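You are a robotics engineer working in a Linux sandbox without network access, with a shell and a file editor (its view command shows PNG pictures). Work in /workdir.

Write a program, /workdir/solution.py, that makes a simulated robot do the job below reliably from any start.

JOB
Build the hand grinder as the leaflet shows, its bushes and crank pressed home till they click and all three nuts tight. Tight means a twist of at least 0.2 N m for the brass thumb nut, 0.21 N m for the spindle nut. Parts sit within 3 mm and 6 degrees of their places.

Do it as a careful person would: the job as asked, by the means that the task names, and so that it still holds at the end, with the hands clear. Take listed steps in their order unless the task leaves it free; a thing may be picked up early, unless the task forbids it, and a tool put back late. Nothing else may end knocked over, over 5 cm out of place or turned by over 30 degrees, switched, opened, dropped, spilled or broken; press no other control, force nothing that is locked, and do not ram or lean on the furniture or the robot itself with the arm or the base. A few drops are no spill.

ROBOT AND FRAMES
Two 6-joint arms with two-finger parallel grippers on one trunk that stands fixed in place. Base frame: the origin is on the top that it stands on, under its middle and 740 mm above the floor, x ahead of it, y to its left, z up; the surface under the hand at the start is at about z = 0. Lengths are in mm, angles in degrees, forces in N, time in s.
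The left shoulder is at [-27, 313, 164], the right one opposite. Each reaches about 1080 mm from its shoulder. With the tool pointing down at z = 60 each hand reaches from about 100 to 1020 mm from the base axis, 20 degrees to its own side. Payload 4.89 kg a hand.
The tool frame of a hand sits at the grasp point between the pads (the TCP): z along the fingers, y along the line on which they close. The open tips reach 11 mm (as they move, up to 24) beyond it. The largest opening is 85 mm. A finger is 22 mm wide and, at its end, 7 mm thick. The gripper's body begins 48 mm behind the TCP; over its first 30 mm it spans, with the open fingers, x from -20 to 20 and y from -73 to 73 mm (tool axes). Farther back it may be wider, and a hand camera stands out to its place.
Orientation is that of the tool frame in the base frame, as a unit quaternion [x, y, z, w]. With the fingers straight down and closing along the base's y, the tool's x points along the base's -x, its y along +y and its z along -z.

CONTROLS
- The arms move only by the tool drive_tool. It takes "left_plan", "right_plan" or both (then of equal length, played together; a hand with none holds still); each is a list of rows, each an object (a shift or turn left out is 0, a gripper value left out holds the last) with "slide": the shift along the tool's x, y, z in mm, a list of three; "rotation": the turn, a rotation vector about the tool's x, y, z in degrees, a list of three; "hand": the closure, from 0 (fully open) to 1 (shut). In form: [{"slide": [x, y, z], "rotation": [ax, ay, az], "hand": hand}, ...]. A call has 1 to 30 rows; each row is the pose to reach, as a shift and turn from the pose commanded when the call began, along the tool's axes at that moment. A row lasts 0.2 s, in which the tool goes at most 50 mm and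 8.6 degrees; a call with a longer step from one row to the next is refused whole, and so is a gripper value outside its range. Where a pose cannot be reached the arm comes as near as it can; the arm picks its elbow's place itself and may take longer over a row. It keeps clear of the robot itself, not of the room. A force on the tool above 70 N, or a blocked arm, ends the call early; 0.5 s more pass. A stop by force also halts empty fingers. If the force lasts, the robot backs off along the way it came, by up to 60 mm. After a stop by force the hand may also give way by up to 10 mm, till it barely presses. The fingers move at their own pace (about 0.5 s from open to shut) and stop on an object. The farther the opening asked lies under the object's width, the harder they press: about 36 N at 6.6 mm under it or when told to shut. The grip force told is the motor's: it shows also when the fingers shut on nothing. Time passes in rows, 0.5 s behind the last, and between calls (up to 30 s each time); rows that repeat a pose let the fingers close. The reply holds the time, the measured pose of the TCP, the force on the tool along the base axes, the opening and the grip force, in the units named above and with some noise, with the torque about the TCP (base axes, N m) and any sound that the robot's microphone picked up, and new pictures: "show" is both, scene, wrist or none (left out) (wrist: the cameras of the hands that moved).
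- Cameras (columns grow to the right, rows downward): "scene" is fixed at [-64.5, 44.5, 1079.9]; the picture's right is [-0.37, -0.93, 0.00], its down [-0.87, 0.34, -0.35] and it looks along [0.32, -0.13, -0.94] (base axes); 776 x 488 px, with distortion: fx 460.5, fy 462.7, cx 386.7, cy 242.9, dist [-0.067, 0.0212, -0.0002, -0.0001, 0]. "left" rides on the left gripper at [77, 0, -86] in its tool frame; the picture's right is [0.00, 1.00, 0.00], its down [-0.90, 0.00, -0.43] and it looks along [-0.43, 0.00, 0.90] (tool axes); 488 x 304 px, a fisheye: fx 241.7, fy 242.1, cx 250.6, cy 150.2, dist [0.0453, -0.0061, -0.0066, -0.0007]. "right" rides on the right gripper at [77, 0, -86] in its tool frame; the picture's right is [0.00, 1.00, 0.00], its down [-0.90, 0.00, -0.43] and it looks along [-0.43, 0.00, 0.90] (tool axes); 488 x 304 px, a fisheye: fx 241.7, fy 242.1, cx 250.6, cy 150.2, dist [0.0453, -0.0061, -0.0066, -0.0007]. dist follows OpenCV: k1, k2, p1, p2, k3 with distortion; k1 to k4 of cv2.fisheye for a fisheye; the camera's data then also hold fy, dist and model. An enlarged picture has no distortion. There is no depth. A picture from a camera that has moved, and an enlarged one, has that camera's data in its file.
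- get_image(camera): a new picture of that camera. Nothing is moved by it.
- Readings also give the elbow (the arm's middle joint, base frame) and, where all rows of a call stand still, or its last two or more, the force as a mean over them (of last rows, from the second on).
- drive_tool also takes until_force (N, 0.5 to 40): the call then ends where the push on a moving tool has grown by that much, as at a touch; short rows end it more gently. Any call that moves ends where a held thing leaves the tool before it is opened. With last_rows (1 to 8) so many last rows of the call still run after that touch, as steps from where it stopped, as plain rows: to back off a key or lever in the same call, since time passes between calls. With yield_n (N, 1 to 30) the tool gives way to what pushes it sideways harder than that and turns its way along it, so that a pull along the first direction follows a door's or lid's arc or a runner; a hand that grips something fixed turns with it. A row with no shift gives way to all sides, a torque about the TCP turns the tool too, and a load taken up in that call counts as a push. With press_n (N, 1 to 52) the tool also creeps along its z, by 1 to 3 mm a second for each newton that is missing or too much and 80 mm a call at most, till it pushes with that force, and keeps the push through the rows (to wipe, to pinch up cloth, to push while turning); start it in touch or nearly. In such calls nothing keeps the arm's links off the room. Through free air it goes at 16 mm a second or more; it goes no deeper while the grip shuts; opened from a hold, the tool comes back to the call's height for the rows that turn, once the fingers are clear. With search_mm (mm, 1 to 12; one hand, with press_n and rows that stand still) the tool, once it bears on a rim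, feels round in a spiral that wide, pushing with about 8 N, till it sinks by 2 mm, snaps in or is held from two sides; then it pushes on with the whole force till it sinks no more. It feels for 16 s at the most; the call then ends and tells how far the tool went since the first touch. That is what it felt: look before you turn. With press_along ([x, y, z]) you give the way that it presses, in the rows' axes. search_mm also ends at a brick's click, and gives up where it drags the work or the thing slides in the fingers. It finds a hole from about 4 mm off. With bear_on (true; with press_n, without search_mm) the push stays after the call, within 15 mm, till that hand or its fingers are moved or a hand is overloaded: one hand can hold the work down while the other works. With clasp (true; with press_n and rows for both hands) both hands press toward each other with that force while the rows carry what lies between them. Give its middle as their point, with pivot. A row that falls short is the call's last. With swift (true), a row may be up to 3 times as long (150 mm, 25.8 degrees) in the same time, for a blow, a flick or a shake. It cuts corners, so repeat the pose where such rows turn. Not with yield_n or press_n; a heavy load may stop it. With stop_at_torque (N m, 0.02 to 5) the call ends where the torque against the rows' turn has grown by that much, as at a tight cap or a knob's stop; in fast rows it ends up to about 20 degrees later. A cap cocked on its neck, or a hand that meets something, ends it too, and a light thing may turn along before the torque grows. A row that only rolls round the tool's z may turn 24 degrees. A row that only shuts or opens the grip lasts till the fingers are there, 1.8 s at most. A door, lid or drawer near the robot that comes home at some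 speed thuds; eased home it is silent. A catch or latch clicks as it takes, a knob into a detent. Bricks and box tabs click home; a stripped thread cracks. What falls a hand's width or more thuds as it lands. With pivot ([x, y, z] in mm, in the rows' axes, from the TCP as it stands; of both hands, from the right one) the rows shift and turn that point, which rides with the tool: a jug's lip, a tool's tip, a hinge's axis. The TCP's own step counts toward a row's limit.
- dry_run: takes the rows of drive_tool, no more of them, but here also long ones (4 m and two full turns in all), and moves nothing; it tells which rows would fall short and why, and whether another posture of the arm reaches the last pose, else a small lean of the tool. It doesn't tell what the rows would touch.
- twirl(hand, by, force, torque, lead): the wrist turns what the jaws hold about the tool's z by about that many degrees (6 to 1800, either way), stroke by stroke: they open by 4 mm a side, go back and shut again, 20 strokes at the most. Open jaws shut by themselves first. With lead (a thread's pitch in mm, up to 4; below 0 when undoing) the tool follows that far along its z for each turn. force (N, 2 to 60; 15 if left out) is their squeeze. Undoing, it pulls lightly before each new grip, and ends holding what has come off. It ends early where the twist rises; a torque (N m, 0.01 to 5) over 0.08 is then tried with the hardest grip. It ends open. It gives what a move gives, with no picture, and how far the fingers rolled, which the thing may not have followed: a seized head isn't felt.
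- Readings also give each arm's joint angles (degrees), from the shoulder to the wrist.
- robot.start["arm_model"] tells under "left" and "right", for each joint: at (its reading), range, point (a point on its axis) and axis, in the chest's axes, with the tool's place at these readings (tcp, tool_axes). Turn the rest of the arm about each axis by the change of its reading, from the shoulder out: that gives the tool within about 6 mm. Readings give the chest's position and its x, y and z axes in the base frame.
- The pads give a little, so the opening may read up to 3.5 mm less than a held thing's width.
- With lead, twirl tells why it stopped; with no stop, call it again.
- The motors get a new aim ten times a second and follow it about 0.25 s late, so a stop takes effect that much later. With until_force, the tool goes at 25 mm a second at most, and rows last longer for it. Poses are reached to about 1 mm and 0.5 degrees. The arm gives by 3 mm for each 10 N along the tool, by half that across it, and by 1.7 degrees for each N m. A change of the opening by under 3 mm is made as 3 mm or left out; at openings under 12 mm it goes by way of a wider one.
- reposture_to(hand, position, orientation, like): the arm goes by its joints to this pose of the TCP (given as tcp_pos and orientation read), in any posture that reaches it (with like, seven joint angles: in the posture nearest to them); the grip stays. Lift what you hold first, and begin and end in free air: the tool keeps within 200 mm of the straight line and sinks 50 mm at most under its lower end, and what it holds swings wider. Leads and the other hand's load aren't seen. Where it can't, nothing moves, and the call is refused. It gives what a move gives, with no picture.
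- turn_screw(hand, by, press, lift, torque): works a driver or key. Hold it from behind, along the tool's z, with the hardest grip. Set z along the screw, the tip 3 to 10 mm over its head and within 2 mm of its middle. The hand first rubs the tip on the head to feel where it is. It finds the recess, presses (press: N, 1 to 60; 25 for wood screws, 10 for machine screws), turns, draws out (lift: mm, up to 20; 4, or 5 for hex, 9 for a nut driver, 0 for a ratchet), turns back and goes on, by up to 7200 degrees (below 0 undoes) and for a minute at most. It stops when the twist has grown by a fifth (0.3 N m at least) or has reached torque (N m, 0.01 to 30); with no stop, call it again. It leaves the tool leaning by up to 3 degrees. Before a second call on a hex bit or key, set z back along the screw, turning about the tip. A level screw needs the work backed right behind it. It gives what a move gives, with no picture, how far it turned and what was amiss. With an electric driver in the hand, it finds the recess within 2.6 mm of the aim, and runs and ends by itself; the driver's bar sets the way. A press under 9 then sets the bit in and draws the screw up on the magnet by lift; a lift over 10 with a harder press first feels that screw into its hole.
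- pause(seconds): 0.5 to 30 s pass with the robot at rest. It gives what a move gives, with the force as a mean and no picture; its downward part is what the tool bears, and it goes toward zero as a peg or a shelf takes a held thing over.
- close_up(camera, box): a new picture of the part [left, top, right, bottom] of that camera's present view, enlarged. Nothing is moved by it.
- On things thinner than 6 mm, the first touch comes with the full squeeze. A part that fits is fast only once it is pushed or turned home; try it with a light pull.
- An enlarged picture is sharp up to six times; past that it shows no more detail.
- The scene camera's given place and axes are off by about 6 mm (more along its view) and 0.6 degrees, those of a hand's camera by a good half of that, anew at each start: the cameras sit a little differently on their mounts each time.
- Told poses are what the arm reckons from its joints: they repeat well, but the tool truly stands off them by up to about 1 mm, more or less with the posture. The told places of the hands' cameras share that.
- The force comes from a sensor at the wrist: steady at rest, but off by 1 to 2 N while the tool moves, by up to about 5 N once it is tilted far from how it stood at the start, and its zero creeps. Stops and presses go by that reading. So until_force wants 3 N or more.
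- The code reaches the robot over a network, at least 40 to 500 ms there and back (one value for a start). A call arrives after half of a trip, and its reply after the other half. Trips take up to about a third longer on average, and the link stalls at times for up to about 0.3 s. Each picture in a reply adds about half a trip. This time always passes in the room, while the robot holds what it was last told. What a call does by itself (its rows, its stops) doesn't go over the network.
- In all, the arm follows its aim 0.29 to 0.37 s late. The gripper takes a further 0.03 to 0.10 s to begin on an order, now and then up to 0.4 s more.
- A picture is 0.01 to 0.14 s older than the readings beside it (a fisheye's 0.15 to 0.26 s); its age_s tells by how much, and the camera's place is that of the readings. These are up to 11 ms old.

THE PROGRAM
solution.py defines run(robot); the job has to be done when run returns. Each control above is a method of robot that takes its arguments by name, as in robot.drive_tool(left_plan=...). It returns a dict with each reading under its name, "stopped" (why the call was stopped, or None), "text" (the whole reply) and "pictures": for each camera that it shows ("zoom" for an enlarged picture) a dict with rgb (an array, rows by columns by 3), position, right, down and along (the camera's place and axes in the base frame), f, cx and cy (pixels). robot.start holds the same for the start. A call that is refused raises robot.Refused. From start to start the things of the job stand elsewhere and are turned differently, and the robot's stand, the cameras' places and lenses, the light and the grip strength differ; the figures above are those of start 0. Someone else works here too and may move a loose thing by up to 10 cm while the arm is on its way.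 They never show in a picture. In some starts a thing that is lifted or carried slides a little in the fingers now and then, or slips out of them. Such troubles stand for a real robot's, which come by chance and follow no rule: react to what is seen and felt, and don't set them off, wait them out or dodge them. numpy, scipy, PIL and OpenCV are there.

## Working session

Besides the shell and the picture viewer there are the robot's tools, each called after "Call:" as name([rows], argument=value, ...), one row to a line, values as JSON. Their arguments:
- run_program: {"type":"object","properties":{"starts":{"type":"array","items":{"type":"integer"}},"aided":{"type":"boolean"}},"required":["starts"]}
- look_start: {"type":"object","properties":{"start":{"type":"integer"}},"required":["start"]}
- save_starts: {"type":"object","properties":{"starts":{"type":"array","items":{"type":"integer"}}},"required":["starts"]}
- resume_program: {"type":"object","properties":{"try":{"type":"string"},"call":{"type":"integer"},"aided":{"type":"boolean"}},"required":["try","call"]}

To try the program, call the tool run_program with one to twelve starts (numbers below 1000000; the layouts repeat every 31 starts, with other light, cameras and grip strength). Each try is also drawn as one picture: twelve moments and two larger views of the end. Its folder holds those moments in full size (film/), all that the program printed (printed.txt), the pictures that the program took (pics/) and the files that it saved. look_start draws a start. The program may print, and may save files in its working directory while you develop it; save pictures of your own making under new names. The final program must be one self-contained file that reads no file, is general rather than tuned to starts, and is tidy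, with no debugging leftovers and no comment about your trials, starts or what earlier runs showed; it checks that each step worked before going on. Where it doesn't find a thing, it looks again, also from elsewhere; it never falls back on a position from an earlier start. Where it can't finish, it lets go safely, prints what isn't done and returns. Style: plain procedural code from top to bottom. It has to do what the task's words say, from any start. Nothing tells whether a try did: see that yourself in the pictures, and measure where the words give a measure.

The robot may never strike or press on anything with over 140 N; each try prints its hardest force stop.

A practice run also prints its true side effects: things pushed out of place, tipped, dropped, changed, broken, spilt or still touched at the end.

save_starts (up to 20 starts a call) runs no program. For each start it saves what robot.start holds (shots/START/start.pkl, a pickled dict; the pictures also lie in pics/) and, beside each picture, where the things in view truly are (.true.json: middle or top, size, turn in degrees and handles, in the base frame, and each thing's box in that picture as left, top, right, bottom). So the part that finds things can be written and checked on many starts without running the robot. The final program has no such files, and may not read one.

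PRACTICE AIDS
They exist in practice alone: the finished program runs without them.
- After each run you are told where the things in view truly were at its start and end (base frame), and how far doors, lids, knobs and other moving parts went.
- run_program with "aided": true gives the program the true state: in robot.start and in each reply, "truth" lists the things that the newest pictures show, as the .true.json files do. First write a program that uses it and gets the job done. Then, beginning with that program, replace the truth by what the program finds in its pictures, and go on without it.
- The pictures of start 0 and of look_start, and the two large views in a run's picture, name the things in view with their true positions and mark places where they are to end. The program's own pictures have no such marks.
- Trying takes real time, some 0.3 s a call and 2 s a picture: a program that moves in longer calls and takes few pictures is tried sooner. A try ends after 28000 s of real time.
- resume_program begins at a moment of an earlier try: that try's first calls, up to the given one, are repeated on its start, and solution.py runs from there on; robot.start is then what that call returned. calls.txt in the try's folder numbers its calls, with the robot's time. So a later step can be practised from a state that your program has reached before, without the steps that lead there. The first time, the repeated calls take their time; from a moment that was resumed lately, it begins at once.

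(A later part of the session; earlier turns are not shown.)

```bash
cd /workdir; cat src/50_measure.py src/52_find.py
```

```text
# ------------------------------------------------------------------ measuring


def new_thing(name, pose, shape=None):
    return {"name": name, "pose": pose, "shape": [dict(prism) for prism in shape or SHAPES[name]], "built": False}


def neighbours(thing):
    """The shapes and poses of the things that may hide this one."""
    middle, radius = bulk(thing)
    return [(other["shape"], other["pose"]) for other in THINGS if other is not thing and other["name"] in SHAPES
            and size(bulk(other)[0] - middle) < radius + bulk(other)[1] + 40]


def read_teeth(views, thing, others):
    """Turns each wheel of a thing so that its teeth lie on those in the views."""
    for prism in thing["shape"]:
        if not prism["teeth"]:
            continue
        turns = np.linspace(0, 360 / prism["teeth"], 36, endpoint=False)
        scores = np.zeros(len(turns))
        ring, along = (at_height(xy, z) for xy, z in zip(tooth_outline(prism), (prism["high"], 0)))
        for view in views:
            seen = in_sight(view, apply(thing["pose"], ring), [(thing["shape"], thing["pose"])] + others)
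            for k, turn in enumerate(turns if seen.sum() > 20 else ()):
                pose = thing["pose"] @ frame((*prism["at"], 0), (0, 0, turn)) @ frame((*-prism["at"], 0))
                pixels, normals = pixels_and_normals(view, apply(pose, ring[seen]), along[seen] @ pose[:3, :3].T)
                slope = contrast(view, pixels, normals, 1).mean(1)
                scores[k] += (slope / (slope + 2 * view["faint"])).sum()
        prism["phase"] += turns[(2 * scores + np.roll(scores, 1) + np.roll(scores, -1)).argmax()]


def measure(views, thing, reach, give):
    """Puts a thing where the views show it, at most reach away; gives how well they bear it out."""
    others, shape = neighbours(thing), thing["shape"]
    if reach:
        thing["pose"] = slide_to_edges(views[0], shape, thing["pose"], np.eye(3)[:2], reach, others)
    for _ in range(2 if any(prism["teeth"] for prism in shape) else 1):
        read_teeth(views, thing, others)
        thing["pose"] = fit(views, shape, thing["pose"], np.array(give), others=others)
    return min(support(view, shape, thing["pose"], others) for view in views)


def calibrate(robot, hand, thing):
    """Finds how the camera sits on a hand, from views of one thing from all round."""
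    arm, views = ARMS[hand], []
    middle, radius = bulk(thing)
    middle = middle * (1, 1, 0.4)
    swing = posture(hand, pointing_down(middle, 0))[0]
    turns = (-135, -80, -25, 30, 85, 140)
    if posture(hand, arm["tool"])[5] * SIDE[hand] > 0:
        turns = turns[::-1]
    for turn, above in zip(turns, (22, 4, 22, 4, 22, 4)):
        tools = [viewpoint(middle, far, swing + turn + more, 25.5 + above - pitch, above)
                 for pitch in (0, 15, -15, 30) for far in (140 + radius, 220 + radius) for more in (0, -20, 20)]
        if go_to_one(robot, hand, tools):
            views.append(look(robot, hand, middle, radius))
    matches, others, shape = [], neighbours(thing), thing["shape"]
    for view in views:
        pose = slide_to_edges(view, shape, thing["pose"], np.eye(3)[:2], 14, others)
        pose = fit([view], shape, pose, np.array([5, 5, 5, 1, 1, 3]), others=others, spreads=(5, 4, 3, 3, 2, 1.5, 1, 1))
        if support(view, shape, pose, others) > 0.3:
            points, tangents = edges(view, shape, pose, others)
            pixels, normals = pixels_and_normals(view, apply(pose, points), tangents @ pose[:3, :3].T)
            offset, trust = nearest_edges(view, pixels, normals, 1.0)
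            matches.append((view, points, pixels + offset[:, None] * normals, normals * np.sqrt(trust)[:, None]))
    if len(matches) < 3:
        return False

    def misfit(x):
        pose, mount = thing["pose"] @ frame(x[6:9], x[9:]), CAMERA_MOUNT @ frame(x[:3], x[3:6])
        errors = [((project({**view, "pose": view["tool"] @ mount}, apply(pose, points)) - pixels) * normals).sum(1)
                  for view, points, pixels, normals in matches]
        return np.concatenate(errors + [x / (1, 1, 1, 0.2, 0.2, 0.2, 9, 9, 0.2, 0.1, 0.1, 9)])

    best = least_squares(misfit, np.zeros(12), loss="soft_l1")
    arm["mount"] = CAMERA_MOUNT @ frame(best.x[:3], best.x[3:6])
    thing["pose"] = thing["pose"] @ frame(best.x[6:9], best.x[9:])
    arm["cal"] = best, views, matches
    return float(np.median(np.abs(best.fun))) < 1.0


# ------------------------------------------------------------------ telling things by colour and outline
# Hues are log ratios of red to green and of green to blue, taken against those of the bench.

HUES = {"wood": (0, 0), "brown": (0.17, 0.03), "grey": (-0.13, -0.21), "green": (-0.55, 0.02), "orange": (0.27, 0.33),
        "yellow": (0.03, 0.55), "pink": (0.2, -0.24), "red": (0.7, -0.1), "blue": (-0.5, -0.6)}
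LABELS = ["hidden", *HUES, "dark", "pale"]
PASSES_FOR = {
    "grey": {"grey": 1, "dark": 1, "pale": 1}, "dark": {"dark": 1, "grey": 0.7}, "pale": {"pale": 1, "grey": 0.9},
    "green": {"green": 1, "dark": 0}, "orange": {"orange": 1, "brown": 0.1, "red": 0.3, "yellow": 0.1},
    "yellow": {"yellow": 1, "orange": 0.2, "wood": -0.6}, "pink": {"pink": 1, "red": 0.3, "pale": 0.3, "brown": 0},
    "red": {"red": 1, "orange": 0.3, "pink": 0.3, "brown": 0}, "wood": {"wood": 0.4, "brown": 0.5, "orange": 0.4},
}
WORTH = {colour: np.float32([{"hidden": 0, "wood": -1, "brown": -1, **passes}.get(label, -0.4) for label in LABELS])
         for colour, passes in PASSES_FOR.items()}
MAIN_COLOUR = {"bed": "green", "bridge": "green", "stone": "pink", "crank": "red", "drive gear": "yellow",
               "thumb nut": "yellow", "bush": "orange"}
# The ways a part can rest: its tilt, and its turn about its own axis before that.
RESTS = {
    "bed": [(0, 0)], "bush": [(0, 0), (76, 0), (180, 0)], "pinion": [(0, 0), (98, 0)],
    "double gear": [(0, 0), (32, 0), (90, 0), (125, 0)], "drive gear": [(0, 0), (47, 0), (90, 0), (120, 0)],
    "pillar": [(0, 0), (90, 0)], "bridge": [(0, 0), (90, 90)], "flange": [(0, 0), (90, 0)],
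    "thumb nut": [(0, 0), (90, 0), (180, 0)], "stone": [(0, 0), (90, 0)], "spindle nut": [(0, 0), (90, 0), (180, 0)],
    "tool rest": [(0, 0), (80, 0), (84, 90), (180, 0)],
    "crank": [(0, 0), (23, 0), (90, 87), (90, -87), (141, 180)],
}
ROUND = ("bush", "pinion", "double gear", "drive gear", "pillar", "flange", "thumb nut", "stone", "spindle nut")
RACK_TOP = 22.0


@lru_cache(maxsize=None)
def corners(half_x, half_y, corner, low, high):
    angles = (np.arange(16) + 0.5) * np.pi / 8
    out = np.c_[np.cos(angles), np.sin(angles)]
    ring = np.sign(out) * (half_x - corner, half_y - corner) + 1.01 * corner * out
    return np.vstack([at_height(ring, low), at_height(ring, high)])


def patches(view, shape, pose):
    """The colour and the outline in the picture of each prism of a shape, the farthest first."""
    local = inverse(view["pose"]) @ pose
    height = inverse(local)[2, 3]
    found = []
    for prism in sorted(solids(shape), key=lambda prism: -abs(prism["low"] + prism["high"] - 2 * height)):
        points = apply(local, corners(*prism["half"], prism["corner"], prism["low"], prism["high"]) + (*prism["at"], 0))
        if points[:, 2].max() > 5:
            pixels = points[:, :2] / np.maximum(points[:, 2:], 5) * view["f"] + view["centre"]
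            found.append((prism["colour"], cv2.convexHull(pixels.astype(np.float32))[:, 0]))
    return found


def fill(image, polygon, value, rim=0):
    polygon = np.rint(polygon * 8).astype(np.int32)
    cv2.fillConvexPoly(image, polygon, value, cv2.LINE_8, 3)
    if rim:
        cv2.polylines(image, [polygon], True, value, 2 * rim, cv2.LINE_8, 3)
    return image


def own_body(view):
    """Where the robot itself is in a view."""
    mask = np.zeros(view["rgb"].shape[:2], np.uint8)
    for shape, pose in view["blockers"]:
        for _, polygon in patches(view, shape, pose):
            fill(mask, polygon, 1, int(view["f"] / 40))
    for *middle, radius in view["balls"]:
        if apply(inverse(view["pose"]), middle)[2] > radius + 15:
            rim = middle + (radius + 15) * BALL
            fill(mask, cv2.convexHull(project(view, rim).astype(np.float32))[:, 0], 1)
    return mask > 0


BALL = np.array([(x, y, z) for x in (-1, 0, 1) for y in (-1, 0, 1) for z in (-1, 0, 1) if x or y or z], float)
BALL /= np.linalg.norm(BALL, axis=1)[:, None]


def read_colours(view):
    """Gives each pixel of a view a label, and tells how much redder than the bench it is."""
    light = np.log(view["smooth"] + 6)
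    tone = np.dstack([-np.diff(light, axis=2), light.mean(2)])
    body, small = own_body(view), tone[2::4, 2::4]
    rows, columns = np.mgrid[2:tone.shape[0]:4, 2:tone.shape[1]:4]
    ahead = on_level(view, np.c_[columns.ravel(), rows.ravel()], 0)[:, 0].reshape(rows.shape)
    bench = np.float32((ahead > -60) & (ahead < 680) & (small[..., 2] > 3.8) & ~body[2::4, 2::4])[..., None]
    wood = usual = np.float32([0.16, 0.25, 4.9])
    for blur in (0, 0, 0, 18, 14):
        like = bench * np.exp(-((small - wood)[..., :2] ** 2).sum(2, keepdims=True) / 0.07 ** 2)
        wood = whole = ((small * like).sum((0, 1)) + 20 * usual) / (like.sum() + 20)
        if blur:
            wood = ((cv2.GaussianBlur(small * like, (0, 0), blur) + 0.02 * whole)
                    / (cv2.GaussianBlur(like, (0, 0), blur)[..., None] + 0.02))
    view["redness"] = (tone - whole) @ np.float32([1, 0.4, 0])
    tone -= cv2.resize(wood, tone.shape[1::-1])
    hues = np.float32(list(HUES.values()))
    label = (1 + (tone[..., :2] @ hues.T - (hues ** 2).sum(1) / 2).argmax(2)).astype(np.uint8)
    grey, plain, light = label == LABELS.index("grey"), label <= LABELS.index("brown"), tone[..., 2]
    label[grey & (light < -0.45) | plain & (light < -1.1)] = LABELS.index("dark")
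    label[grey & (light > 0.15) | plain & (light > 0.45)] = LABELS.index("pale")
    view["label"] = label * ~body


def explain(views, things):
    """Strikes from the views' labels what these things account for."""
    for view in views:
        for thing in things:
            far = size(bulk(thing)[0] - view["pose"][:3, 3])
            for colour, polygon in patches(view, thing["shape"], thing["pose"]):
                if (polygon.max(0) > 0).all() and (polygon.min(0) < view["left"].shape[::-1]).all():
                    mask = fill(np.zeros_like(view["left"]), polygon, 1, int(view["slack"] * view["f"] / far) + 2) > 0
                    if colour in WORTH:
                        mask &= WORTH[colour][view["left"]] >= 0
                    view["left"][mask] = 0


def unexplained(views, things):
    """Starts each view's labels afresh, without those of these things."""
    for view in views:
        if "label" not in view:
            read_colours(view)
        view["left"] = view["label"].copy()
    explain(views, things)


def likeness(view, shape, pose, shifts, cell):
    """For each shift of a shape, the area that the view bears out less what it denies; and the shape's area there."""
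    middle = apply(pose, [*shape[0]["at"], shape[0]["high"]])
    depth = apply(inverse(view["pose"]), middle)[2]
    pixels = project(view, middle + np.vstack([np.zeros(3), np.eye(3)]))
    if depth < 40 or np.abs(pixels[0] - np.array(view["left"].shape[::-1]) / 2).max() > 0.6 * max(view["left"].shape):
        return np.zeros(len(shifts)), 1.0
    parts = patches(view, shape, pose)
    spread = np.vstack([polygon for _, polygon in parts])
    cell *= max(1, np.ptp(spread, axis=0).max() * depth / view["f"] / 110)
    scale = depth / view["f"] / cell
    moves = shifts @ (pixels[1:] - pixels[0]) * scale
    slack = round(view["slack"] / cell)
    margin, low = int(np.abs(moves).max()) + slack + 2, np.floor(spread.min(0) * scale) - 4
    extent = (np.ceil(spread.max(0) * scale) + 5 - low).astype(int)
    colours = list(dict.fromkeys(colour for colour, _ in parts))
    drawn = np.zeros(extent[::-1], np.uint8)
    for colour, polygon in parts:
        middle = polygon.mean(0)
        inward = 0.5 / np.maximum(np.hypot(*(polygon - middle).T)[:, None], 1e-6)
        fill(drawn, polygon * scale - (polygon - middle) * inward - low, 1 + colours.index(colour))
    rim = (cv2.dilate(drawn, np.ones((7, 7))) > 0) & (cv2.dilate(drawn, np.ones((3, 3))) == 0)
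    label = cv2.warpAffine(view["left"], np.c_[np.eye(2) * scale, margin - low], tuple(extent + 2 * margin),
                           flags=cv2.INTER_NEAREST)
    worth = [WORTH[colour] for colour in colours]
    layers = zip(worth + [-np.float32(np.max(worth, axis=0) > 0.6)], [drawn == 1 + k for k in range(len(worth))] + [rim])
    scores = sum(cv2.matchTemplate(values[label], np.float32(mask), cv2.TM_CCORR) for values, mask in layers)
    scores = 0.85 * cv2.dilate(scores, np.ones((2 * slack + 1,) * 2)) + 0.15 * scores
    return sample(scores, (moves + margin)[None])[0] * cell ** 2, np.count_nonzero(drawn) * cell ** 2


@lru_cache(maxsize=None)
def shift_grid(reach, heights, step):
    steps = np.arange(-int(reach / step), int(reach / step) + 1) * step
    return np.array([(x, y, z) for z in heights for x in steps for y in steps if np.hypot(x, y) <= reach])


def compare(views, name, pose, reach, heights=(0,), cell=1.2):
    """A guess at a part, shifted to where it agrees best with the views, and how sure the best two views make it."""
    shifts = shift_grid(round(reach), heights, cell)
    scores, areas = zip(*[likeness(view, SHAPES[name], pose, shifts, cell) for view in views])
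    best = sum(scores).argmax()
    shares = sorted(score[best] / area for score, area in zip(scores, areas) if score.any())
    return {"name": name, "pose": frame(shifts[best]) @ pose, "score": sum(scores)[best],
            "sure": np.mean(shares[-2:] or 0) + min(shares + [0]) / 2}


def turned_to_fit(views, guess, axes, angles, heights=(0,)):
    """Turns a guess about its middle for as long as it gets better."""
    guess = compare(views, guess["name"], guess["pose"], 4, heights)
    for angle in angles:
        middle = apply(guess["pose"], part_skin(guess["name"]).mean(0))
        for axis in axes:
            turns = [frame(middle, side * angle * np.array(axis)) @ frame(-middle) for side in (-1, 1)]
            guess = max([guess] + [compare(views, guess["name"], turn @ guess["pose"], 4, heights) for turn in turns],
                        key=lambda guess: guess["score"])
    return guess


@lru_cache(maxsize=None)
def resting_poses(name):
    """All the ways a part may rest on a level top with its middle over the origin, and that middle's height."""
    poses = []
    for tilt, spin in RESTS[name]:
        for yaw in range(0, 360, 360 if name in ROUND and tilt % 180 == 0 else 20):
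            pose = frame(turn=(0, 0, yaw)) @ frame(turn=(0, tilt, 0)) @ frame(turn=(0, 0, spin))
            points = apply(pose, part_skin(name))
            pose[:3, 3] = -np.r_[points[:, :2].mean(0), points[:, 2].min()]
            poses += [pose] + [raised(pose, RACK_TOP)] * (name in ("pillar", "crank") and tilt == 0)
    return [(pose, apply(pose, part_skin(name))[:, 2].mean()) for pose in poses]


@lru_cache(maxsize=None)
def blob_areas(name):
    """The least and the greatest area that a part's blob may have."""
    areas = [cv2.contourArea(cv2.convexHull(np.float32(part_skin(name)[:, axes]))) for axes in ([0, 1], [0, 2], [1, 2])]
    return 0.3 * min(areas), 1.7 * max(areas)


def blobs(views, colour):
    """The patches of a colour in the views, as area, view and middle, the largest first."""
    found = []
    for view in views:
        mask = cv2.morphologyEx(np.uint8(WORTH[colour][view["left"]] > 0.6), cv2.MORPH_CLOSE, np.ones((5, 5)))
        _, _, stats, middles = cv2.connectedComponentsWithStats(mask)
        pixel = apply(inverse(view["pose"]), on_level(view, middles, 20))[:, 2] / view["f"]
        found += [(area, view, middle) for area, middle in list(zip(stats[:, 4] * pixel ** 2, middles))[1:] if area > 100]
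    return sorted(found, key=lambda blob: -blob[0])


def recognise(views, area, view, middle, names, heights):
    """The part, and its pose, that best accounts for a blob."""
    guesses = [compare([view], name, frame(on_level(view, middle, height)[0] * (1, 1, 0)) @ pose, area ** 0.5 / 4 + 3, cell=2.4)
               for name in names for pose, height in resting_poses(name)]
    guesses.sort(key=lambda guess: -guess["score"])
    if guesses[0]["sure"] < 0.25:
        return guesses[0]
    upright = [[guess for guess in guesses if guess["name"] == name and guess["pose"][2, 2] > 0.99][:2] for name in names]
    guesses = [compare(views, guess["name"], guess["pose"], 14, heights, 1.8) for guess in sum(upright, guesses[:8])]
    guesses.sort(key=lambda guess: -guess["score"])
    return max((turned_to_fit(views, guess, [UP], (10, 5, 2)) for guess in guesses[:3 if guesses[0]["sure"] > 0.2 else 1]),
               key=lambda guess: guess["score"])


def find_parts(views, names, within, heights=(0,)):
    """The parts of these names that the views' labels still show, at places for which within is true."""
    found = []
    for colour in dict.fromkeys([*MAIN_COLOUR.values(), "grey"]):
        kinds = [name for name in names if MAIN_COLOUR.get(name, "grey") == colour]
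        for area, view, middle in blobs(views, colour) if kinds else ():
            fitting = [name for name in kinds if blob_areas(name)[0] < area < blob_areas(name)[1]]
            around = cv2.getRectSubPix(WORTH[colour][view["left"]], (9 + int(area ** 0.5 / 2),) * 2, tuple(middle))
            if fitting and (around > 0.6).sum() > 12 and within(on_level(view, middle, 20)[0]):
                guess = recognise(views, area, view, middle, fitting, heights)
                thing = {**new_thing(guess["name"], guess["pose"]), "sure": guess["sure"]}
                if guess["sure"] > 0.4 and within(bulk(thing)[0]):
                    found.append(thing)
                    explain(views, [thing])
    return found
```

```bash
cd /workdir; cat src/54_room.py src/60_grasp.py; cat dev/lib.py dev/aid.py
```

```text
# ------------------------------------------------------------------ the bench and what else stands on it

CELL = 4.0
BENCH = np.stack(np.meshgrid(np.arange(-120, 840, CELL), np.arange(-1400, 1400, CELL), [0], indexing="ij"), -1)[:, :, 0]
LEAF = [bar(143, 214, -30, 3, "paper")]
RACK = [bar(124, 35, 0, RACK_TOP, "wood")]


def seen_at(view, image, points):
    """What an image of a view holds at a grid of points; 0 outside it."""
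    local = apply(inverse(view["pose"]), points)
    pixels = np.float32(local[..., :2] / np.maximum(local[..., 2:], 0.1) * view["f"] + view["centre"])
    return cv2.remap(image, pixels[..., 0], pixels[..., 1], cv2.INTER_NEAREST)


def votes(views, points):
    """For each of a grid of points, how many views see wood there and how many something else."""
    labels = np.array([seen_at(view, view["left"], points) for view in views])
    other = (labels > LABELS.index("brown")).sum(0)
    return (labels > 0).sum(0) - other, other


def best_rectangle(evidence, half, yaws):
    """The place on the bench where a rectangle stands out most from its surroundings, and by how much."""
    steps = np.arange(-65, 66) * CELL
    grid, best = np.stack(np.meshgrid(steps, steps, [0], indexing="ij"), -1)[:, :, 0], (-np.inf, None)
    for yaw in yaws:
        outside = flat_distance(bar(*half, 0, 0, "wood"), apply(frame(turn=(0, 0, -yaw)), grid)[..., :2])
        inside, rim = (outside < 0) & (outside > -40), (outside > 2) & (outside < 20)
        scores = cv2.filter2D(np.float32(evidence), -1, inside / inside.sum() - rim / rim.sum(),
                              borderType=cv2.BORDER_CONSTANT)
        if scores.max() > best[0]:
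            best = scores.max(), frame(BENCH.reshape(-1, 3)[scores.argmax()], (0, 0, yaw))
    return best


def find_wall(views):
    """How far ahead the bench ends at the wall: the sharpest change of colour that runs all along it."""
    strip = BENCH[BENCH[:, 0, 0] > 640]
    change, count = 0, 50
    for view in views:
        light = np.log(seen_at(view, view["smooth"], strip) + 20)
        seen = seen_at(view, view["label"], strip) > 0
        seen = seen[2:] & seen[:-2]
        change += (np.minimum(np.linalg.norm(light[2:] - light[:-2], axis=2), 0.4) * seen).sum(1)
        count += seen.sum(1)
    peaks, sizes = find_peaks(change / count, prominence=0.01)
    return strip[1 + peaks[sizes["prominences"].argmax()], 0, 0] if len(peaks) else 690.0


def find_leaflet(views, middle):
    wood, other = votes(views, BENCH)
    covered = np.where(other > 2 * wood, 1, -np.sign(wood)) * (np.abs(BENCH[..., 1] - middle) < 550)
    score, pose = best_rectangle(covered, (97, 210), np.arange(-30, 30.1, 1.5))
    return [new_thing("leaflet", pose @ frame((48 * side, 0, 132), (0, 70 * side, 0)), LEAF)
            for side in (-1, 1) if score > 0.6]


def find_racks(views, middle):
    top = BENCH + (0, 0, RACK_TOP)
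    plain = [np.isin(seen_at(view, view["label"], top), (1, 2)) for view in views]
    redness = sum(seen_at(view, view["redness"], top) * seen for view, seen in zip(views, plain)) / (sum(plain) + 0.5)
    redness = np.clip(redness, -0.05, 0.12) * (np.abs(BENCH[..., 1] - middle) < 720) * (BENCH[..., 0] < 660)
    racks = []
    for _ in range(2):
        yaw = heading(best_rectangle(redness, (120, 33), range(0, 180, 6))[1][:2, 0])
        score, pose = best_rectangle(redness, (120, 33), yaw + np.arange(-4, 4.1))
        racks += [new_thing("rack", pose, RACK)] * bool(score > 0.025)
        redness[flat_distance(RACK[0], apply(inverse(pose), BENCH)[..., :2]) < 15] = 0
    return racks


def find_clutter(views):
    """Points that fill whatever the views show on the bench that isn't accounted for."""
    points, filled = [], BENCH[::2, ::2, 0] > -60
    for z in range(4, 280, 12):
        wood, other = votes(views, BENCH[::2, ::2] + (0, 0, z))
        filled = filled & (other > 3 * wood) & (other > (z > 100))
        filled = cv2.morphologyEx(np.uint8(filled), cv2.MORPH_OPEN, np.ones((2, 2) if z > 4 else (3, 3))) > 0
        points.append(BENCH[::2, ::2][filled] + (0, 0, z))
    return np.vstack(points)

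# ------------------------------------------------------------------ taking parts
# A grip is the height of the finger tips on a part, the part's width there, and a cost.

GRIPS = {
    "bush": [(14.8, 22.8, 0)],
    "pinion": [(63, 8, 0), (31, 20, 5)],
    "double gear": [(50, 14, 0)],
    "drive gear": [(51, 14, 0)],
    "pillar": [(30, 18, 0), (18, 18, 5)],
    "bridge": [(1.2, 32, 0)],
    "flange": [(1.2, 34, 0)],
    "thumb nut": [(4, 26.6, 0)],
    "stone": [(4, 56, 0)],
    "tool rest": [(72, 40, 0)],
    "crank": [(6, 22, 0)],
    "spindle nut": [(3, 30.6, 0)],
}
GRIP_YAWS = {"bridge": (0, 180), "tool rest": (90, 270), "crank": (0, 180)}


def grip_pose(low, width, yaw, pitch):
    """The tool's pose in a part's frame, with the lowest corner of the fingers at this height."""
    slope = abs(np.sin(np.radians(pitch)))
    inside = min(11.0, 2.5 / max(slope, 1e-6))
    return (pointing_down((0, 0, low + inside * slope), yaw, pitch)
            @ frame((np.sign(pitch) * (inside - 11), 0, -tip_reach(width))))


def stance_cost(hand, tool, gap, things, other=None):
    """How bad a pose is for the hand; infinite where it has no room."""
    free = arm_room(hand, tool, other)
    if free < 0:
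        return np.inf
    points = hand_points(tool, gap)
    room = room_at(points, 0, things)
    if room < 0.3 or points[:, 2].min() < 0.5:
        return np.inf
    return 150 / (room + 2) + 150 / (free + 8) + abs(posture(hand, tool)[5]) / 40


def best_of(hand, tools, gap, things, other):
    """The cost and the number of the best of some poses."""
    return min([(stance_cost(hand, tool, gap, things, other), k) for k, tool in enumerate(tools)] + [(np.inf, 0)])


def plan_move(part, seats):
    """The best hand and grip to take a part with, and the seat to bring it to; None if there is none."""
    name, plans = part["name"], []
    spots = [part["pose"][:3, 3], seats[0][:3, 3]]
    alone = [new_thing(name, np.eye(4))]
    for hand in SIDE:
        other = parking(OTHER[hand], spots)[0]
        for pitch in (0, 12, -12, 25, -25, 38, -38, 50, -50, 62, -62):
            for low, width, cost in GRIPS[name]:
                cost += 1.5 * abs(pitch) + size(spots[0] - foot(hand)) / 60
                grips = [grip_pose(low, width, yaw, pitch) for yaw in GRIP_YAWS.get(name, range(0, 360, 15))]
                if any(cost > plan["cost"] for plan in plans) or room_at(hand_points(grips[0], width + 2), 0, alone) < 0.4:
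                    continue
                grips = [grip for grip in grips if abs((part["pose"] @ grip)[2, 1]) < 0.12]
                taking, k = best_of(hand, [part["pose"] @ grip for grip in grips], width + 12, standing(part), other)
                if taking < np.inf:
                    giving, n = best_of(hand, [seat @ grips[k] for seat in seats], width + 6, standing(part), other)
                    plans.append({"cost": cost + taking + giving, "hand": hand, "grip": grips[k], "width": width, "seat": n})
    plans = [plan for plan in plans if plan["cost"] < np.inf]
    return min(plans, key=lambda plan: plan["cost"]) if plans else None
import glob,sys,pickle,time,os
_src=''.join(open(f).read() for f in sorted(glob.glob('/workdir/src/*.py')))
open('/workdir/tmp/main.py','w').write(_src)
exec(compile(_src,'/workdir/tmp/main.py','exec'))
np.set_printoptions(suppress=True,linewidth=200,precision=3)
def mkview(p,pose,tool=None,gap=85):
    rgb=p['rgb']
    log=cv2.GaussianBlur(rgb.astype(np.float32),(0,0),0.8)
    return {'rgb':rgb,'smooth':log,'pose':pose,'f':p['f'],'centre':np.array([p['cx'],p['cy']]),'faint':0.035,'blockers':[(hand_shape(gap),tool)] if tool is not None else [],'tool':tool}
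def T_of(t,R):
    T=np.eye(4);T[:3,:3]=R;T[:3,3]=t;return T
def draw(view,items,scale=2,crop=None,gamma=0.7):
    im=cv2.resize((255*(view['rgb'][:,:,::-1]/255.)**gamma).astype(np.uint8),None,fx=scale,fy=scale,interpolation=cv2.INTER_CUBIC)
    allp=[]
    for shape,pose,others in items:
        pts,tan=edges(view,shape,pose,others)
        if not len(pts): continue
        px,n=pixels_and_normals(view,apply(pose,pts),tan@pose[:3,:3].T)
        off,tr=nearest_edges(view,px,n,1.2); allp.append(px)
        for q,t in zip(px,tr):
            c=((q+.5)*scale-.5)
            cv2.circle(im,(int(c[0]*16),int(c[1]*16)),12,(0,255,255) if t>.4 else (255,0,255),-1,cv2.LINE_AA,4)
    if crop and allp:
        a=np.vstack(allp); c=((a.min(0)+a.max(0))/2*scale).astype(int); w=int((a.max(0)-a.min(0)).max()*scale/2)+20
        im=cv2.copyMakeBorder(im,w,w,w,w,0)[c[1]:c[1]+2*w,c[0]:c[0]+2*w]; im=cv2.resize(im,(crop,crop),interpolation=cv2.INTER_AREA)
    return im
def tile(ims,cols,name='/workdir/tmp/a.png'):
    H=max(i.shape[0] for i in ims);W=max(i.shape[1] for i in ims)
    ims=[cv2.copyMakeBorder(i,0,H-i.shape[0],0,W-i.shape[1],0) for i in ims]
    while len(ims)%cols: ims.append(ims[0]*0)
    cv2.imwrite(name,np.vstack([np.hstack(ims[i:i+cols]) for i in range(0,len(ims),cols)]))
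"""Development helpers: truth-based things, checkpoints, tracing."""
import sys; sys.path.insert(0,'/workdir/dev')
import lib
from lib import *
NAMES={'grinder bed':'bed','bronze bush':'bush','pinion spindle':'pinion','double gear':'double gear','drive gear':'drive gear','spacer pillar':'pillar','bridge bar':'bridge','steel flange':'flange','small grindstone':'stone','tool rest':'tool rest','brass thumb nut':'thumb nut','spindle nut':'spindle nut','hand crank':'crank'}
def true_pose(t):
    n=NAMES[t['name']]; c=np.array(t['centre'],float); z=t['foot_top_z'][0]
    off={'bed':(0,9,0),'crank':(-19,0,0)}.get(n,(0,0,0))
    return frame((c[0],c[1],z),(0,0,t['yaw']))@frame(off)
def from_truth(truth):
    for t in truth:
        if t['name'] in NAMES: THINGS.append(new_thing(NAMES[t['name']],true_pose(t)))
def named(n): return [t for t in THINGS if t['name']==n]
class Trace:
    def __init__(s,robot,verbose=True): s.r=robot; s.Refused=robot.Refused; s.start=robot.start; s.n=0; s.verbose=verbose; s.truth=robot.start.get('truth'); s.last=None
    def __getattr__(s,k):
        f=getattr(s.r,k)
        def g(**kw):
            r=f(**kw); s.n+=1; s.last=r
            if r.get('truth'): s.truth=r['truth']
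            opts={a:b for a,b in kw.items() if not a.endswith('_plan')}
            extra=[l for l in r['text'].split('\n') if l and not l.startswith(('left','right','chest','t:','truth'))]
            if s.verbose and k not in('dry_run','close_up') and (opts or extra or s.verbose>1):
                h=kw.get('hand') or ('left' if 'left_plan' in kw else 'right')
                print(f"  #{s.n} {k} {opts} t={r.get('t')} p={r.get(h+'_tcp_pos')} F={r.get(h+'_wrist_force')} T={r.get(h+'_ft_torque')} gap={r.get(h+'_finger_gap')} g={r.get(h+'_grip_force')} {[e[:150] for e in extra]}")
            return r
        return g
def save(robot,name):
    print(f'== checkpoint {name} after call {robot.n}')
    pickle.dump(({h:{k:v for k,v in a.items() if k!='cal'} for h,a in ARMS.items()},THINGS,robot.n),open(f'{name}.pkl','wb'))
def restore(robot,path):
    arms,things,*n=pickle.load(open(path,'rb')); robot.n=(n or [47])[0]; ARMS.clear(); ARMS.update(arms); THINGS[:]=things; take_readings(robot.start)
    for a in ARMS.values(): a.setdefault('aim',a['tool'])
def show(pose): return f"{np.round(pose[:3,3],2)} tilt {np.degrees(np.arccos(np.clip(pose[2,2],-1,1))):.2f} yaw {heading(pose[:2,0]):.2f}"
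```

```bash
cd /workdir; cat dev/exp1.py; cat dev/fd.py; cat dev/surv.py; cat solution.py; cat tmp/t1.py
```

```text
import sys; sys.path.insert(0,'/workdir/dev')
from aid import *
def snap(view,items,name):
    cv2.imwrite(name+'.png',draw(view,[(t['shape'],t['pose'],neighbours(t)) for t in items],1))
def pick1(robot,part,seat,yaws=range(0,360,15)):
    bed=named('bed')[0]; seats=[seat@frame(turn=(0,0,y)) for y in yaws]
    t0=time.process_time(); plan=plan_move(part,[bed['pose']@s for s in seats]); name=part['name']
    hand,g,width=plan['hand'],plan['grip'],plan['width']; arm=ARMS[hand]
    print('PICK',name,hand,round(plan['cost']),show(g),round(time.process_time()-t0,2))
    make_way(robot,hand,[part['pose'][:3,3],bed['pose'][:3,3]])
    top=max(p['high'] for p in part['shape']); middle,radius=bulk(part)
    set_gap(robot,hand,width+16)
    low=hand_points(part['pose']@g,width)[:,2].min(); up=middle[2]+radius-low
    over=raised(part['pose']@g,up+25)
    A=raised(over,25)@frame((-65,0,0))
    views=[]
    for T in (A,over):
        if arm_room(hand,T)>0 and travel(robot,hand,T): views.append(look(robot,hand,middle,radius+10))
        else: print('no view')
    p0=part['pose']; s=measure(views,part,8,(4,4,.2,.01,.01,4 if name in GRIP_YAWS else .01))
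    print(name,'from',show(p0),'to',show(part['pose']),'support',round(s,2))
    for i,v in enumerate(views): snap(v,[part],f'{robot.n}_{i}')
    goal=part['pose']@g
    go_straight(robot,hand,raised(goal,up+8))
    follow(robot,hand,line(arm['aim'],goal,5),until_force=8)
    set_gap(robot,hand,0,4)
    v=look(robot,hand,middle,radius+4); p0=part['pose']
    s=measure([v],part,0,(1,1,.1,.01,.01,2 if name in GRIP_YAWS else .01)); snap(v,[part],f'{robot.n}_g')
    print('gap',arm['gap'],arm['force'],'gripped',np.round((inverse(arm['tool'])@p0)[:3,3],2),np.round((inverse(arm['tool'])@part['pose'])[:3,3],2),round(s,2))
    arm['load']=(part,inverse(arm['tool'])@part['pose'])
    go_straight(robot,hand,raised(arm['aim'],30),15)
    return hand,seats[plan['seat']]
def hover(robot,hand,seat,rise):
    arm=ARMS[hand]; part,held=arm['load']; bed=named('bed')[0]
    assert travel(robot,hand,raised(bed['pose']@seat@inverse(held),rise))
    middle,radius=bulk(part)
    v=look(robot,hand,(bed['pose']@seat)[:3,3],110); p0=bed['pose']
    s=measure([v],bed,0,(2,2,1,.01,.01,1)); print('bed',show(p0),'->',show(bed['pose']),round(s,2)); snap(v,[bed,part],f'{robot.n}_b')
    v=look(robot,hand,middle,radius+4); read_teeth([v],part,neighbours(part))
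    P=fit([v],part['shape'],part['pose'],np.array([1,.5,1,1,2,1]),axes=arm['tool'][:3,:3],others=neighbours(part))
    print('held',np.round(held[:3,3],2),np.round((inverse(arm['tool'])@P)[:3,3],2),np.round(turn_of(inverse(part['pose'])@P),2),round(support(v,part['shape'],P),2)); snap(v,[part],f'{robot.n}_h')
    return bed['pose']@seat@inverse(held)
def build(part,seat):
    bed=named('bed')[0]
    for p in part['shape']:
        q=dict(p); q['at']=apply(seat,np.r_[p['at'],0])[:2]; q['low']+=seat[2,3]; q['high']+=seat[2,3]; q['phase']+=heading(seat[:2,0]); bed['shape'].append(q)
    bed.pop('ball',None); THINGS[:]=[t for t in THINGS if t is not part]
def off(hand,goal): return np.round(ARMS[hand]['tool'][:3,3]-goal[:3,3],2)
def lower(robot,hand,goal,depth,force=8,below=2):
    go_straight(robot,hand,raised(goal,depth+4))
    r=follow(robot,hand,line(ARMS[hand]['aim'],raised(goal,-below),3),until_force=force); print('lowered',off(hand,goal),np.round(ARMS[hand]['force'],1)); return off(hand,goal)[2]
def release(robot,hand,seat,up):
    arm=ARMS[hand]; part=arm['load'][0]; arm['load']=None; set_gap(robot,hand,arm['gap']+7); build(part,seat); go_straight(robot,hand,raised(arm['aim'],up),15)
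def press(robot,hand,spot,f=35):
    arm=ARMS[hand]; bed=named('bed')[0]; set_gap(robot,hand,0)
    tops=[pointing_down(apply(bed['pose'],spot)+(0,0,tip_reach(0)),y) for y in range(0,360,15)]
    top=min(tops,key=lambda T:stance_cost(hand,raised(T,4),0,standing())+effort(hand,T))
    assert travel(robot,hand,raised(top,7))
    r=drive(robot,hand,[{}]*10,press_n=f); print('pressed',off(hand,top))
    go_straight(robot,hand,raised(arm['aim'],50))
def true_of(robot,name): print([(t['centre'],t['yaw'],t['tilt'],t['foot_top_z']) for t in robot.truth if NAMES.get(t['name'])==name])
def mesh_error(robot,hand,seat,fixed_teeth,fixed_x,wheel_teeth,view=None):
    arm=ARMS[hand]; part,held=arm['load']; bed=named('bed')[0]
    A=[p for p in bed['shape'] if p['teeth']==fixed_teeth and abs(p['at'][0]-fixed_x)<1][0]
    B=[p for p in part['shape'] if p['teeth']==wheel_teeth][0]
    th=heading(seat[:2,3]-A['at'])
    fa=(th-A['phase'])*A['teeth']/360; fb=(th+180-B['phase']-heading(seat[:2,0]))*B['teeth']/360
    return wrap(fa+fb-.5,1)*360/B['teeth']
def seat_in(robot,hand,goal,depth,force=6,wig=(4,8,4,0,-4,-8,-4,0,0,0),tol=1.2):
    h=lower(robot,hand,goal,depth,force,3)
    for i in range(4):
        if h<tol: break
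        drive(robot,hand,[{'rotation':[0,0,a]} for a in wig],press_n=4+2*i); h=off(hand,goal)[2]; print('wiggled',off(hand,goal),np.round(ARMS[hand]['force'],1))
    return h
def prepare(robot):
    restore(robot,'/workdir/runs/011_start3/cal.pkl')
    for t in THINGS:
        if t['name'] in SHAPES: t['shape']=[dict(p) for p in SHAPES[t['name']]]; t.pop('ball',None)
    named('leaflet')[0]['pose']=frame((690,44,0))
    THINGS.append(new_thing('spindle nut',frame((164,-92,0)))); THINGS.append(new_thing('crank',frame((454.8,-402.6,22),(0,0,-93.4))))
    return named('bed')[0]
def first_half(robot):
    v=robot.verbose; robot.verbose=0
    for x in (0,46,-46):
        hand,seat=pick(robot,named('bush')[-1],frame((x,0,15)))
        goal=hover(robot,hand,seat,24); lower(robot,hand,goal,14,10); release(robot,hand,seat,25); press(robot,hand,(x,0,37))
    hand,seat=pick(robot,named('pinion')[0],frame((46,0,20)))
    goal=hover(robot,hand,seat,27); seat_in(robot,hand,goal,17); release(robot,hand,seat,80)
    hand,seat=pick(robot,named('double gear')[0],frame((0,0,20)))
    goal=hover(robot,hand,seat,27); seat_in(robot,hand,goal,17,8); release(robot,hand,seat,80)
    for x in (92,-92):
        hand,seat=pick(robot,named('pillar')[-1],frame((x,0,14)))
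        goal=hover(robot,hand,seat,93); seat_in(robot,hand,goal,83); release(robot,hand,seat,70)
    robot.verbose=v

def pick(robot,part,seat,yaws=range(0,360,15)):
    for k in range(3):
        hand,s=pick1(robot,part,seat,yaws); arm=ARMS[hand]; bed=named('bed')[0]
        if arm['gap']>3: travel(robot,hand,raised(bed['pose']@s@inverse(arm['load'][1]),100))
        if arm['gap']>3: return hand,s
        print('DROPPED',part['name']); arm['load']=None; go_straight(robot,hand,raised(arm['aim'],100)); robot.get_image(camera=hand)
        t=min([t for t in robot.truth if NAMES.get(t['name'])==part['name']],key=lambda t:size(t['centre'][:2]-part['pose'][:2,3])); print(t); assert t['tilt']<3
        part['pose']=true_pose(t)
def tw(robot,hand,**kw):
    arm=ARMS[hand]; z=arm['tool'][2,3]; r=take_readings(robot.twirl(hand=hand,**kw)); arm['aim']=arm['tool']
    print('TWIRL',kw,'dz',round(arm['tool'][2,3]-z,2),'gap',arm['gap'],np.round(arm['force'],1),np.round(posture(hand,arm['tool'])[5]),[l for l in r['text'].split('\n') if l and not l.startswith(('left','right','chest','truth'))],[k for k in r if not k.startswith(('left','right','chest'))])
    robot.get_image(camera=hand); return r
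import sys; sys.path.insert(0,'/workdir/dev')
from aid import *
PAL=np.array([(0,0,0),(150,190,215),(40,80,140),(150,150,150),(0,170,0),(0,120,255),(0,255,255),(220,150,255),(0,0,255),(255,100,0),(70,50,50),(255,255,255)],np.uint8)
def load(s,run='023'):
    d=pickle.load(open(f'/workdir/runs/{run}_start{s}/survey.pkl','rb'))
    for v in d['views']:
        v['smooth']=cv2.GaussianBlur(v['rgb'].astype(np.float32),(0,0),.8); v['slack']=4
        v['balls']=np.vstack([links(h,posture(h,v['arms'][h])) if h==v['hand'] else arm_balls(h,v['arms'][h]) for h in SIDE]+[[(-5,0,20,50),(-30,0,80,50)]])
    return d
def tilt(P): return round(float(np.degrees(np.arccos(np.clip(P[2,2],-1,1)))))
def judge(found,truth):
    T=[t for t in truth if t['name'] in NAMES]; used=set(); out=[]
    for f in found:
        c=bulk(f)[0]
        k=min(range(len(T)),key=lambda k:size(c[:2]-T[k]['centre'][:2])); e=size(c[:2]-T[k]['centre'][:2])
        if e<25 and NAMES[T[k]['name']]==f['name']:
            used|={j for j in range(len(T)) if T[j]['name']==T[k]['name'] and size(np.array(T[j]['centre'])-T[k]['centre'])<10}
            bad=abs(tilt(f['pose'])-T[k]['tilt'])>10
            out.append(f"{f['name'][:6]} {f['sure']:.2f}/{e:.0f}"+(f" TILT {tilt(f['pose'])} vs {T[k]['tilt']}" if bad else ''))
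        else: out.append(f"[EXTRA {f['name']} {np.round(c).astype(int).tolist()} t{tilt(f['pose'])} {f['sure']:.2f}]")
    print('; '.join(out)); print('   missing',[(T[k]['name'],T[k]['centre']) for k in range(len(T)) if k not in used])
def overlay(v,things,label=False):
    im=PAL[v['label']].copy() if label else v['rgb'][:,:,::-1].copy()
    for t in things:
        for c,p in patches(v,t['shape'],t['pose']): cv2.polylines(im,[np.rint(p*8).astype(np.int32)],True,(255,0,255) if label else (255,255,0),1,cv2.LINE_AA,3)
    return im
def nearest_view(V,c): return min(V,key=lambda v:size(project(v,[c])[0]-(244,150)))
import json
def pic_view(path,mount=CAMERA_MOUNT,gap=85):
    j=json.load(open(path+'.json')); rgb=cv2.imread(path+'.png')[:,:,::-1].copy()
    C=T_of(j['position'],np.c_[j['right'],j['down'],j['along']]); tool=C@inverse(CAMERA_MOUNT)
    v=mkview({'rgb':rgb,**j},tool@mount,tool,gap); v['slack']=1; v['balls']=np.zeros((0,4)); return v
import sys; sys.path.insert(0,'/workdir/dev')
from exp1 import *
def look_over(robot, hand, spot, far=460):
    options = [(slant, viewpoint(spot, far, yaw, slant, 14)) for yaw in range(0, 360, 20) for slant in (-30, -15, 0, 15, 30)]
    options.sort(key=lambda option: effort(hand, option[1]) + abs(option[0]))
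    return go_to_one(robot, hand, [tool for _, tool in options if hand_points(tool, 85)[:, 2].min() > 290])
def survey(robot):
    truth={}; views=[]
    def take(hand):
        v=look(robot,hand); v['arms']={h:ARMS[h]['tool'].copy() for h in SIDE}; views.append(v)
        robot.get_image(camera=hand)
        for t in robot.truth: truth[(t['name'],tuple(t['centre']))]=t
    for t in robot.start['truth']: truth[(t['name'],tuple(t['centre']))]=t
    by=[t for t in truth.values() if t['name']=='grinder bed'][0]['centre'][1]
    for hand in SIDE:
        take(hand)
        sw=posture(hand,ARMS[hand]['tool'])[0]
        tools=[viewpoint(foot(hand)+(110,-SIDE[hand]*80,0),480,yaw,sl,10) for yaw in range(0,360,15) for sl in (-40,-30,-20,-10,0,10,20,30,40)]
        tools=[t for t in tools if abs(posture(hand,t)[0]-sw)<8 and hand_points(t,85)[:,2].min()>290]
        tools.sort(key=lambda t:effort(hand,t))
        if go_to_one(robot,hand,tools): take(hand)
        else: print('no near view',hand)
    for y in (150,450,750,1050):
        for hand in SIDE:
            if abs(SIDE[hand]*y-by)>700: continue
            spots=[np.array([x,SIDE[hand]*y,0.]) for x in (150,350,540)][::1 if ARMS[hand]['tool'][0,3]<380 else -1]
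            make_way(robot,hand,spots)
            for spot in spots:
                if look_over(robot,hand,spot): take(hand)
                else: print('no view',hand,spot)
    return views,list(truth.values())
import sys; sys.path.insert(0,'/workdir/dev')
from exp1 import *
def run(robot):
    robot=Trace(robot,0); wake(robot)
    from_truth(pickle.load(open('/workdir/runs/023_start8/survey.pkl','rb'))['truth'])
    THINGS.append(new_thing('crank',frame((370.6,-338,22),(0,0,-92)))); THINGS.append(new_thing('spindle nut',frame((248,-284,0))))
    THINGS.append(new_thing('wall',frame((800,0,0)),[bar(100,2000,0,1500,'pale')]))
    THINGS.append(new_thing('leaflet',frame((620,20,0)),[bar(100-16*k,225,44*k,44*k+44,'pale') for k in range(6)]))
    bed=named('bed')[0]
    for hand in SIDE:
        make_way(robot,hand,[bed['pose'][:3,3]]); print(calibrate(robot,hand,bed),show(bed['pose']))
    save(robot,'cal')
    first_half(robot)
    hand,seat=pick(robot,named('drive gear')[0],frame((-46,0,20))); arm=ARMS[hand]; part=arm['load'][0]
    goal=hover(robot,hand,seat,35)
    seat_in(robot,hand,goal,17,8); release(robot,hand,seat,70)
    hand,seat=pick(robot,named('bridge')[0],frame((0,0,70)),(0,180))
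    goal=hover(robot,hand,seat,71); seat_in(robot,hand,goal,61,wig=(0,)*8); release(robot,hand,seat,80)
    save(robot,'bridge')
    for x in (-92,92):
        hand,seat=pick(robot,named('thumb nut')[0],frame((x,0,81))); arm=ARMS[hand]
        goal=hover(robot,hand,seat,27); lower(robot,hand,goal,17,4); robot.get_image(camera=hand); true_of(robot,'thumb nut'); save(robot,'nut')
        for i in range(4):
            r=tw(robot,hand,by=1800,force=15,torque=0.3,lead=1.25); true_of(robot,'thumb nut')
        arm['load']=None; build(named('thumb nut')[0],seat); go_straight(robot,hand,raised(arm['aim'],70),15)
    for name,z,d in (('flange',82,49),('stone',90,41),('flange',106,25)):
        hand,seat=pick(robot,named(name)[0],frame((46,0,z)))
        goal=hover(robot,hand,seat,d+10); seat_in(robot,hand,goal,d); release(robot,hand,seat,70); robot.get_image(camera=hand); true_of(robot,name)
    robot.verbose=1
    hand,seat=pick(robot,named('tool rest')[0],frame((46,-44,14)),(0,180))
    goal=hover(robot,hand,seat,57); seat_in(robot,hand,goal,47,wig=(0,)*8); release(robot,hand,seat,70); robot.get_image(camera=hand); true_of(robot,'tool rest')
    hand,seat=pick(robot,named('crank')[0],frame((-46,0,97)),(180,))
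    goal=hover(robot,hand,seat,25); seat_in(robot,hand,goal,15); robot.get_image(camera=hand); true_of(robot,'crank');true_of(robot,'drive gear'); release(robot,hand,seat,70); press(robot,hand,(-46,0,118)); robot.get_image(camera=hand); true_of(robot,'crank')
    hand,seat=pick(robot,named('spindle nut')[0],frame((46,0,114))); arm=ARMS[hand]
    goal=hover(robot,hand,seat,27); lower(robot,hand,goal,17,4); robot.get_image(camera=hand); true_of(robot,'spindle nut'); save(robot,'snut')
    for i in range(4):
        r=tw(robot,hand,by=1800,force=15,torque=0.3,lead=1.25); true_of(robot,'spindle nut'); true_of(robot,'crank'); true_of(robot,'pinion')
    arm['load']=None; go_straight(robot,hand,raised(arm['aim'],70),15)
    print(' \n'*900)
import sys; sys.path.insert(0,'/workdir/dev')
from fd import *
cv2.setNumThreads(1)
for s in map(int,sys.argv[1:]):
    d=load(s); V=d['views']; t0=time.time(); unexplained(V,[]); t1=time.time()
    by=[t for t in d['truth'] if t['name']=='grinder bed'][0]['centre'][1]
    L=find_leaflet(V,by); explain(V,L)
    F=find_parts(V,list(SHAPES),lambda p:-60<p[0]<690 and abs(p[1]-by)<680 and min(distance(l['shape'],apply(inverse(l['pose']),[p+(0,0,z) for z in (0,60,120,180,240)])).min() for l in L)>5)
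    print(s,round(t1-t0,1),round(time.time()-t1,1),end=' '); judge(F,d['truth'])
    pickle.dump(F+L,open(f'tmp/F{s}.pkl','wb'))
```

View /workdir/start0/pics/000_scene.png

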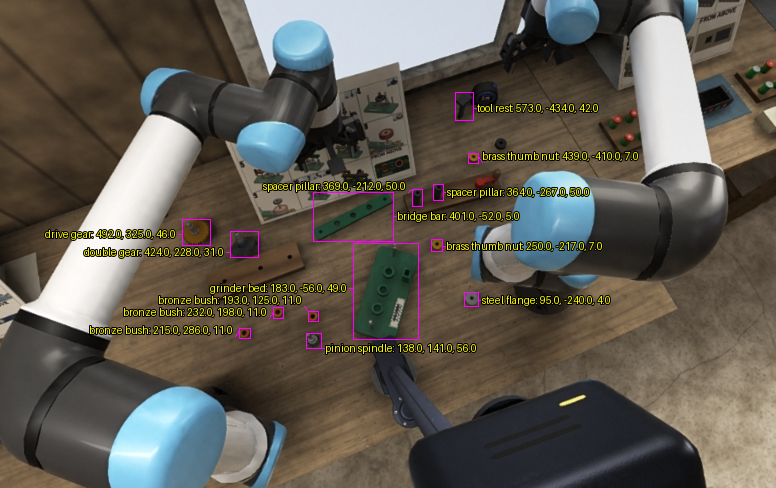

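```bash
cd /workdir; ls runs tmp | head -120; cat shots/8/pics/*scene.true.json | head -c 2500
```

```text
runs:
002_start1
004_start7
005_start3
006_start4
007_start3
008_start4
008_start6
009_start6
010_start0
010_start2
011_start3
012_start3
013_start3
014_start3
015_start3
016_start3
017_start3
018_start3
019_start3
020_start3
021_start3
022_start1
022_start4
023_start0
023_start1
023_start2
023_start3
023_start4
023_start5
023_start6
023_start7
023_start8
023_start9
024_start4
025_start4
026_start4
027_start8
028_start8
029_start39
029_start70

tmp:
F0.pkl
F1.pkl
F2.pkl
F3.pkl
F4.pkl
F5.pkl
F6.pkl
F7.pkl
F8.pkl
F9.pkl
a.png
cal7.pkl
cal7b.pkl
lay.py
m1.py
m2.py
main.py
o1.txt
o2.txt
probe.py
probe2.py
rests.py
t1.py
t2.py
t3.py
{"time_s": 0.0, "things": [{"name": "grinder bed", "centre": [257.0, -15.0, 49.0], "size": [220.0, 102.0, 97.0], "yaw": -13.0, "tilt": 0, "foot_top_z": [0.0, 97.0], "box": [358, 220, 468, 305]}, {"name": "drive gear", "centre": [539.0, 340.0, 46.0], "size": [67.0, 67.0, 92.0], "yaw": -54.0, "tilt": 0, "foot_top_z": [0.0, 92.0], "box": [385, 57, 414, 87]}, {"name": "double gear", "centre": [291.0, 293.0, 34.0], "size": [67.0, 67.0, 68.0], "yaw": 83.0, "tilt": 0, "foot_top_z": [0.0, 68.0], "box": [318, 137, 347, 166]}, {"name": "pinion spindle", "centre": [308.0, 191.0, 56.0], "size": [31.0, 31.0, 111.0], "yaw": 35.0, "tilt": 0, "foot_top_z": [0.0, 111.0], "box": [361, 158, 375, 185]}, {"name": "spacer pillar", "centre": [378.0, -168.0, 50.0], "size": [18.0, 18.0, 56.0], "yaw": -92.0, "tilt": 0, "foot_top_z": [22.0, 78.0], "box": [500, 264, 515, 279]}, {"name": "spacer pillar", "centre": [375.0, -223.0, 50.0], "size": [18.0, 18.0, 56.0], "yaw": -92.0, "tilt": 0, "foot_top_z": [22.0, 78.0], "box": [518, 284, 534, 299]}, {"name": "bridge bar", "centre":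 [442.0, 44.0, 5.0], "size": [214.0, 32.0, 10.0], "yaw": -82.0, "tilt": 0, "foot_top_z": [0.0, 10.0], "box": [414, 157, 499, 224]}, {"name": "steel flange", "centre": [132.0, 154.0, 4.0], "size": [34.0, 34.0, 8.0], "yaw": 174.0, "tilt": 0, "foot_top_z": [0.0, 8.0], "box": [310, 234, 326, 251]}, {"name": "small grindstone", "centre": [268.0, -399.0, 8.0], "size": [56.0, 56.0, 16.0], "yaw": 34.0, "tilt": 0, "foot_top_z": [0.0, 16.0], "box": [532, 382, 562, 411]}, {"name": "steel flange", "centre": [494.0, -321.0, 4.0], "size": [34.0, 34.0, 8.0], "yaw": -144.0, "tilt": 0, "foot_top_z": [0.0, 8.0], "box": [583, 286, 600, 302]}, {"name": "tool rest", "centre": [128.0, -125.0, 42.0], "size": [40.0, 24.0, 84.0], "yaw": 179.0, "tilt": 0, "foot_top_z": [0.0, 84.0], "box": [392, 324, 415, 348]}, {"name": "bronze bush", "centre": [152.0, 97.0, 11.0], "size": [23.0, 23.0, 22.0], "yaw": 18.0, "tilt": 0, "foot_top_z": [0.0, 22.0], "box": [335, 248, 347, 260]}, {"name": "bronze bush", "centre": [162.0, 274.0, 11.0], "size": [23.0, 23.0, 22.0], "yaw": -35.0, "tilt": 0, "foot_top_z": [0.0, 22.0], "box": [288, 188, 299, 200]}, {"name": "bronze bush", "centre": [315.0, 425.0, 11.0], "size": [23.0, 23.0, 22.0], "yaw": -24.0, "tilt": 0, "foot_top_z": [0.0, 22.0], "box": [299, 104, 310, 116]}, {"name": "brass thumb nut", "centre": [227.0, 93.0, 7.0], "size": [27.0, 27.0, 14.0], "yaw": -117.0, "tilt": 0, "foot_top_z": [0.0, 14.0], "bo
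```

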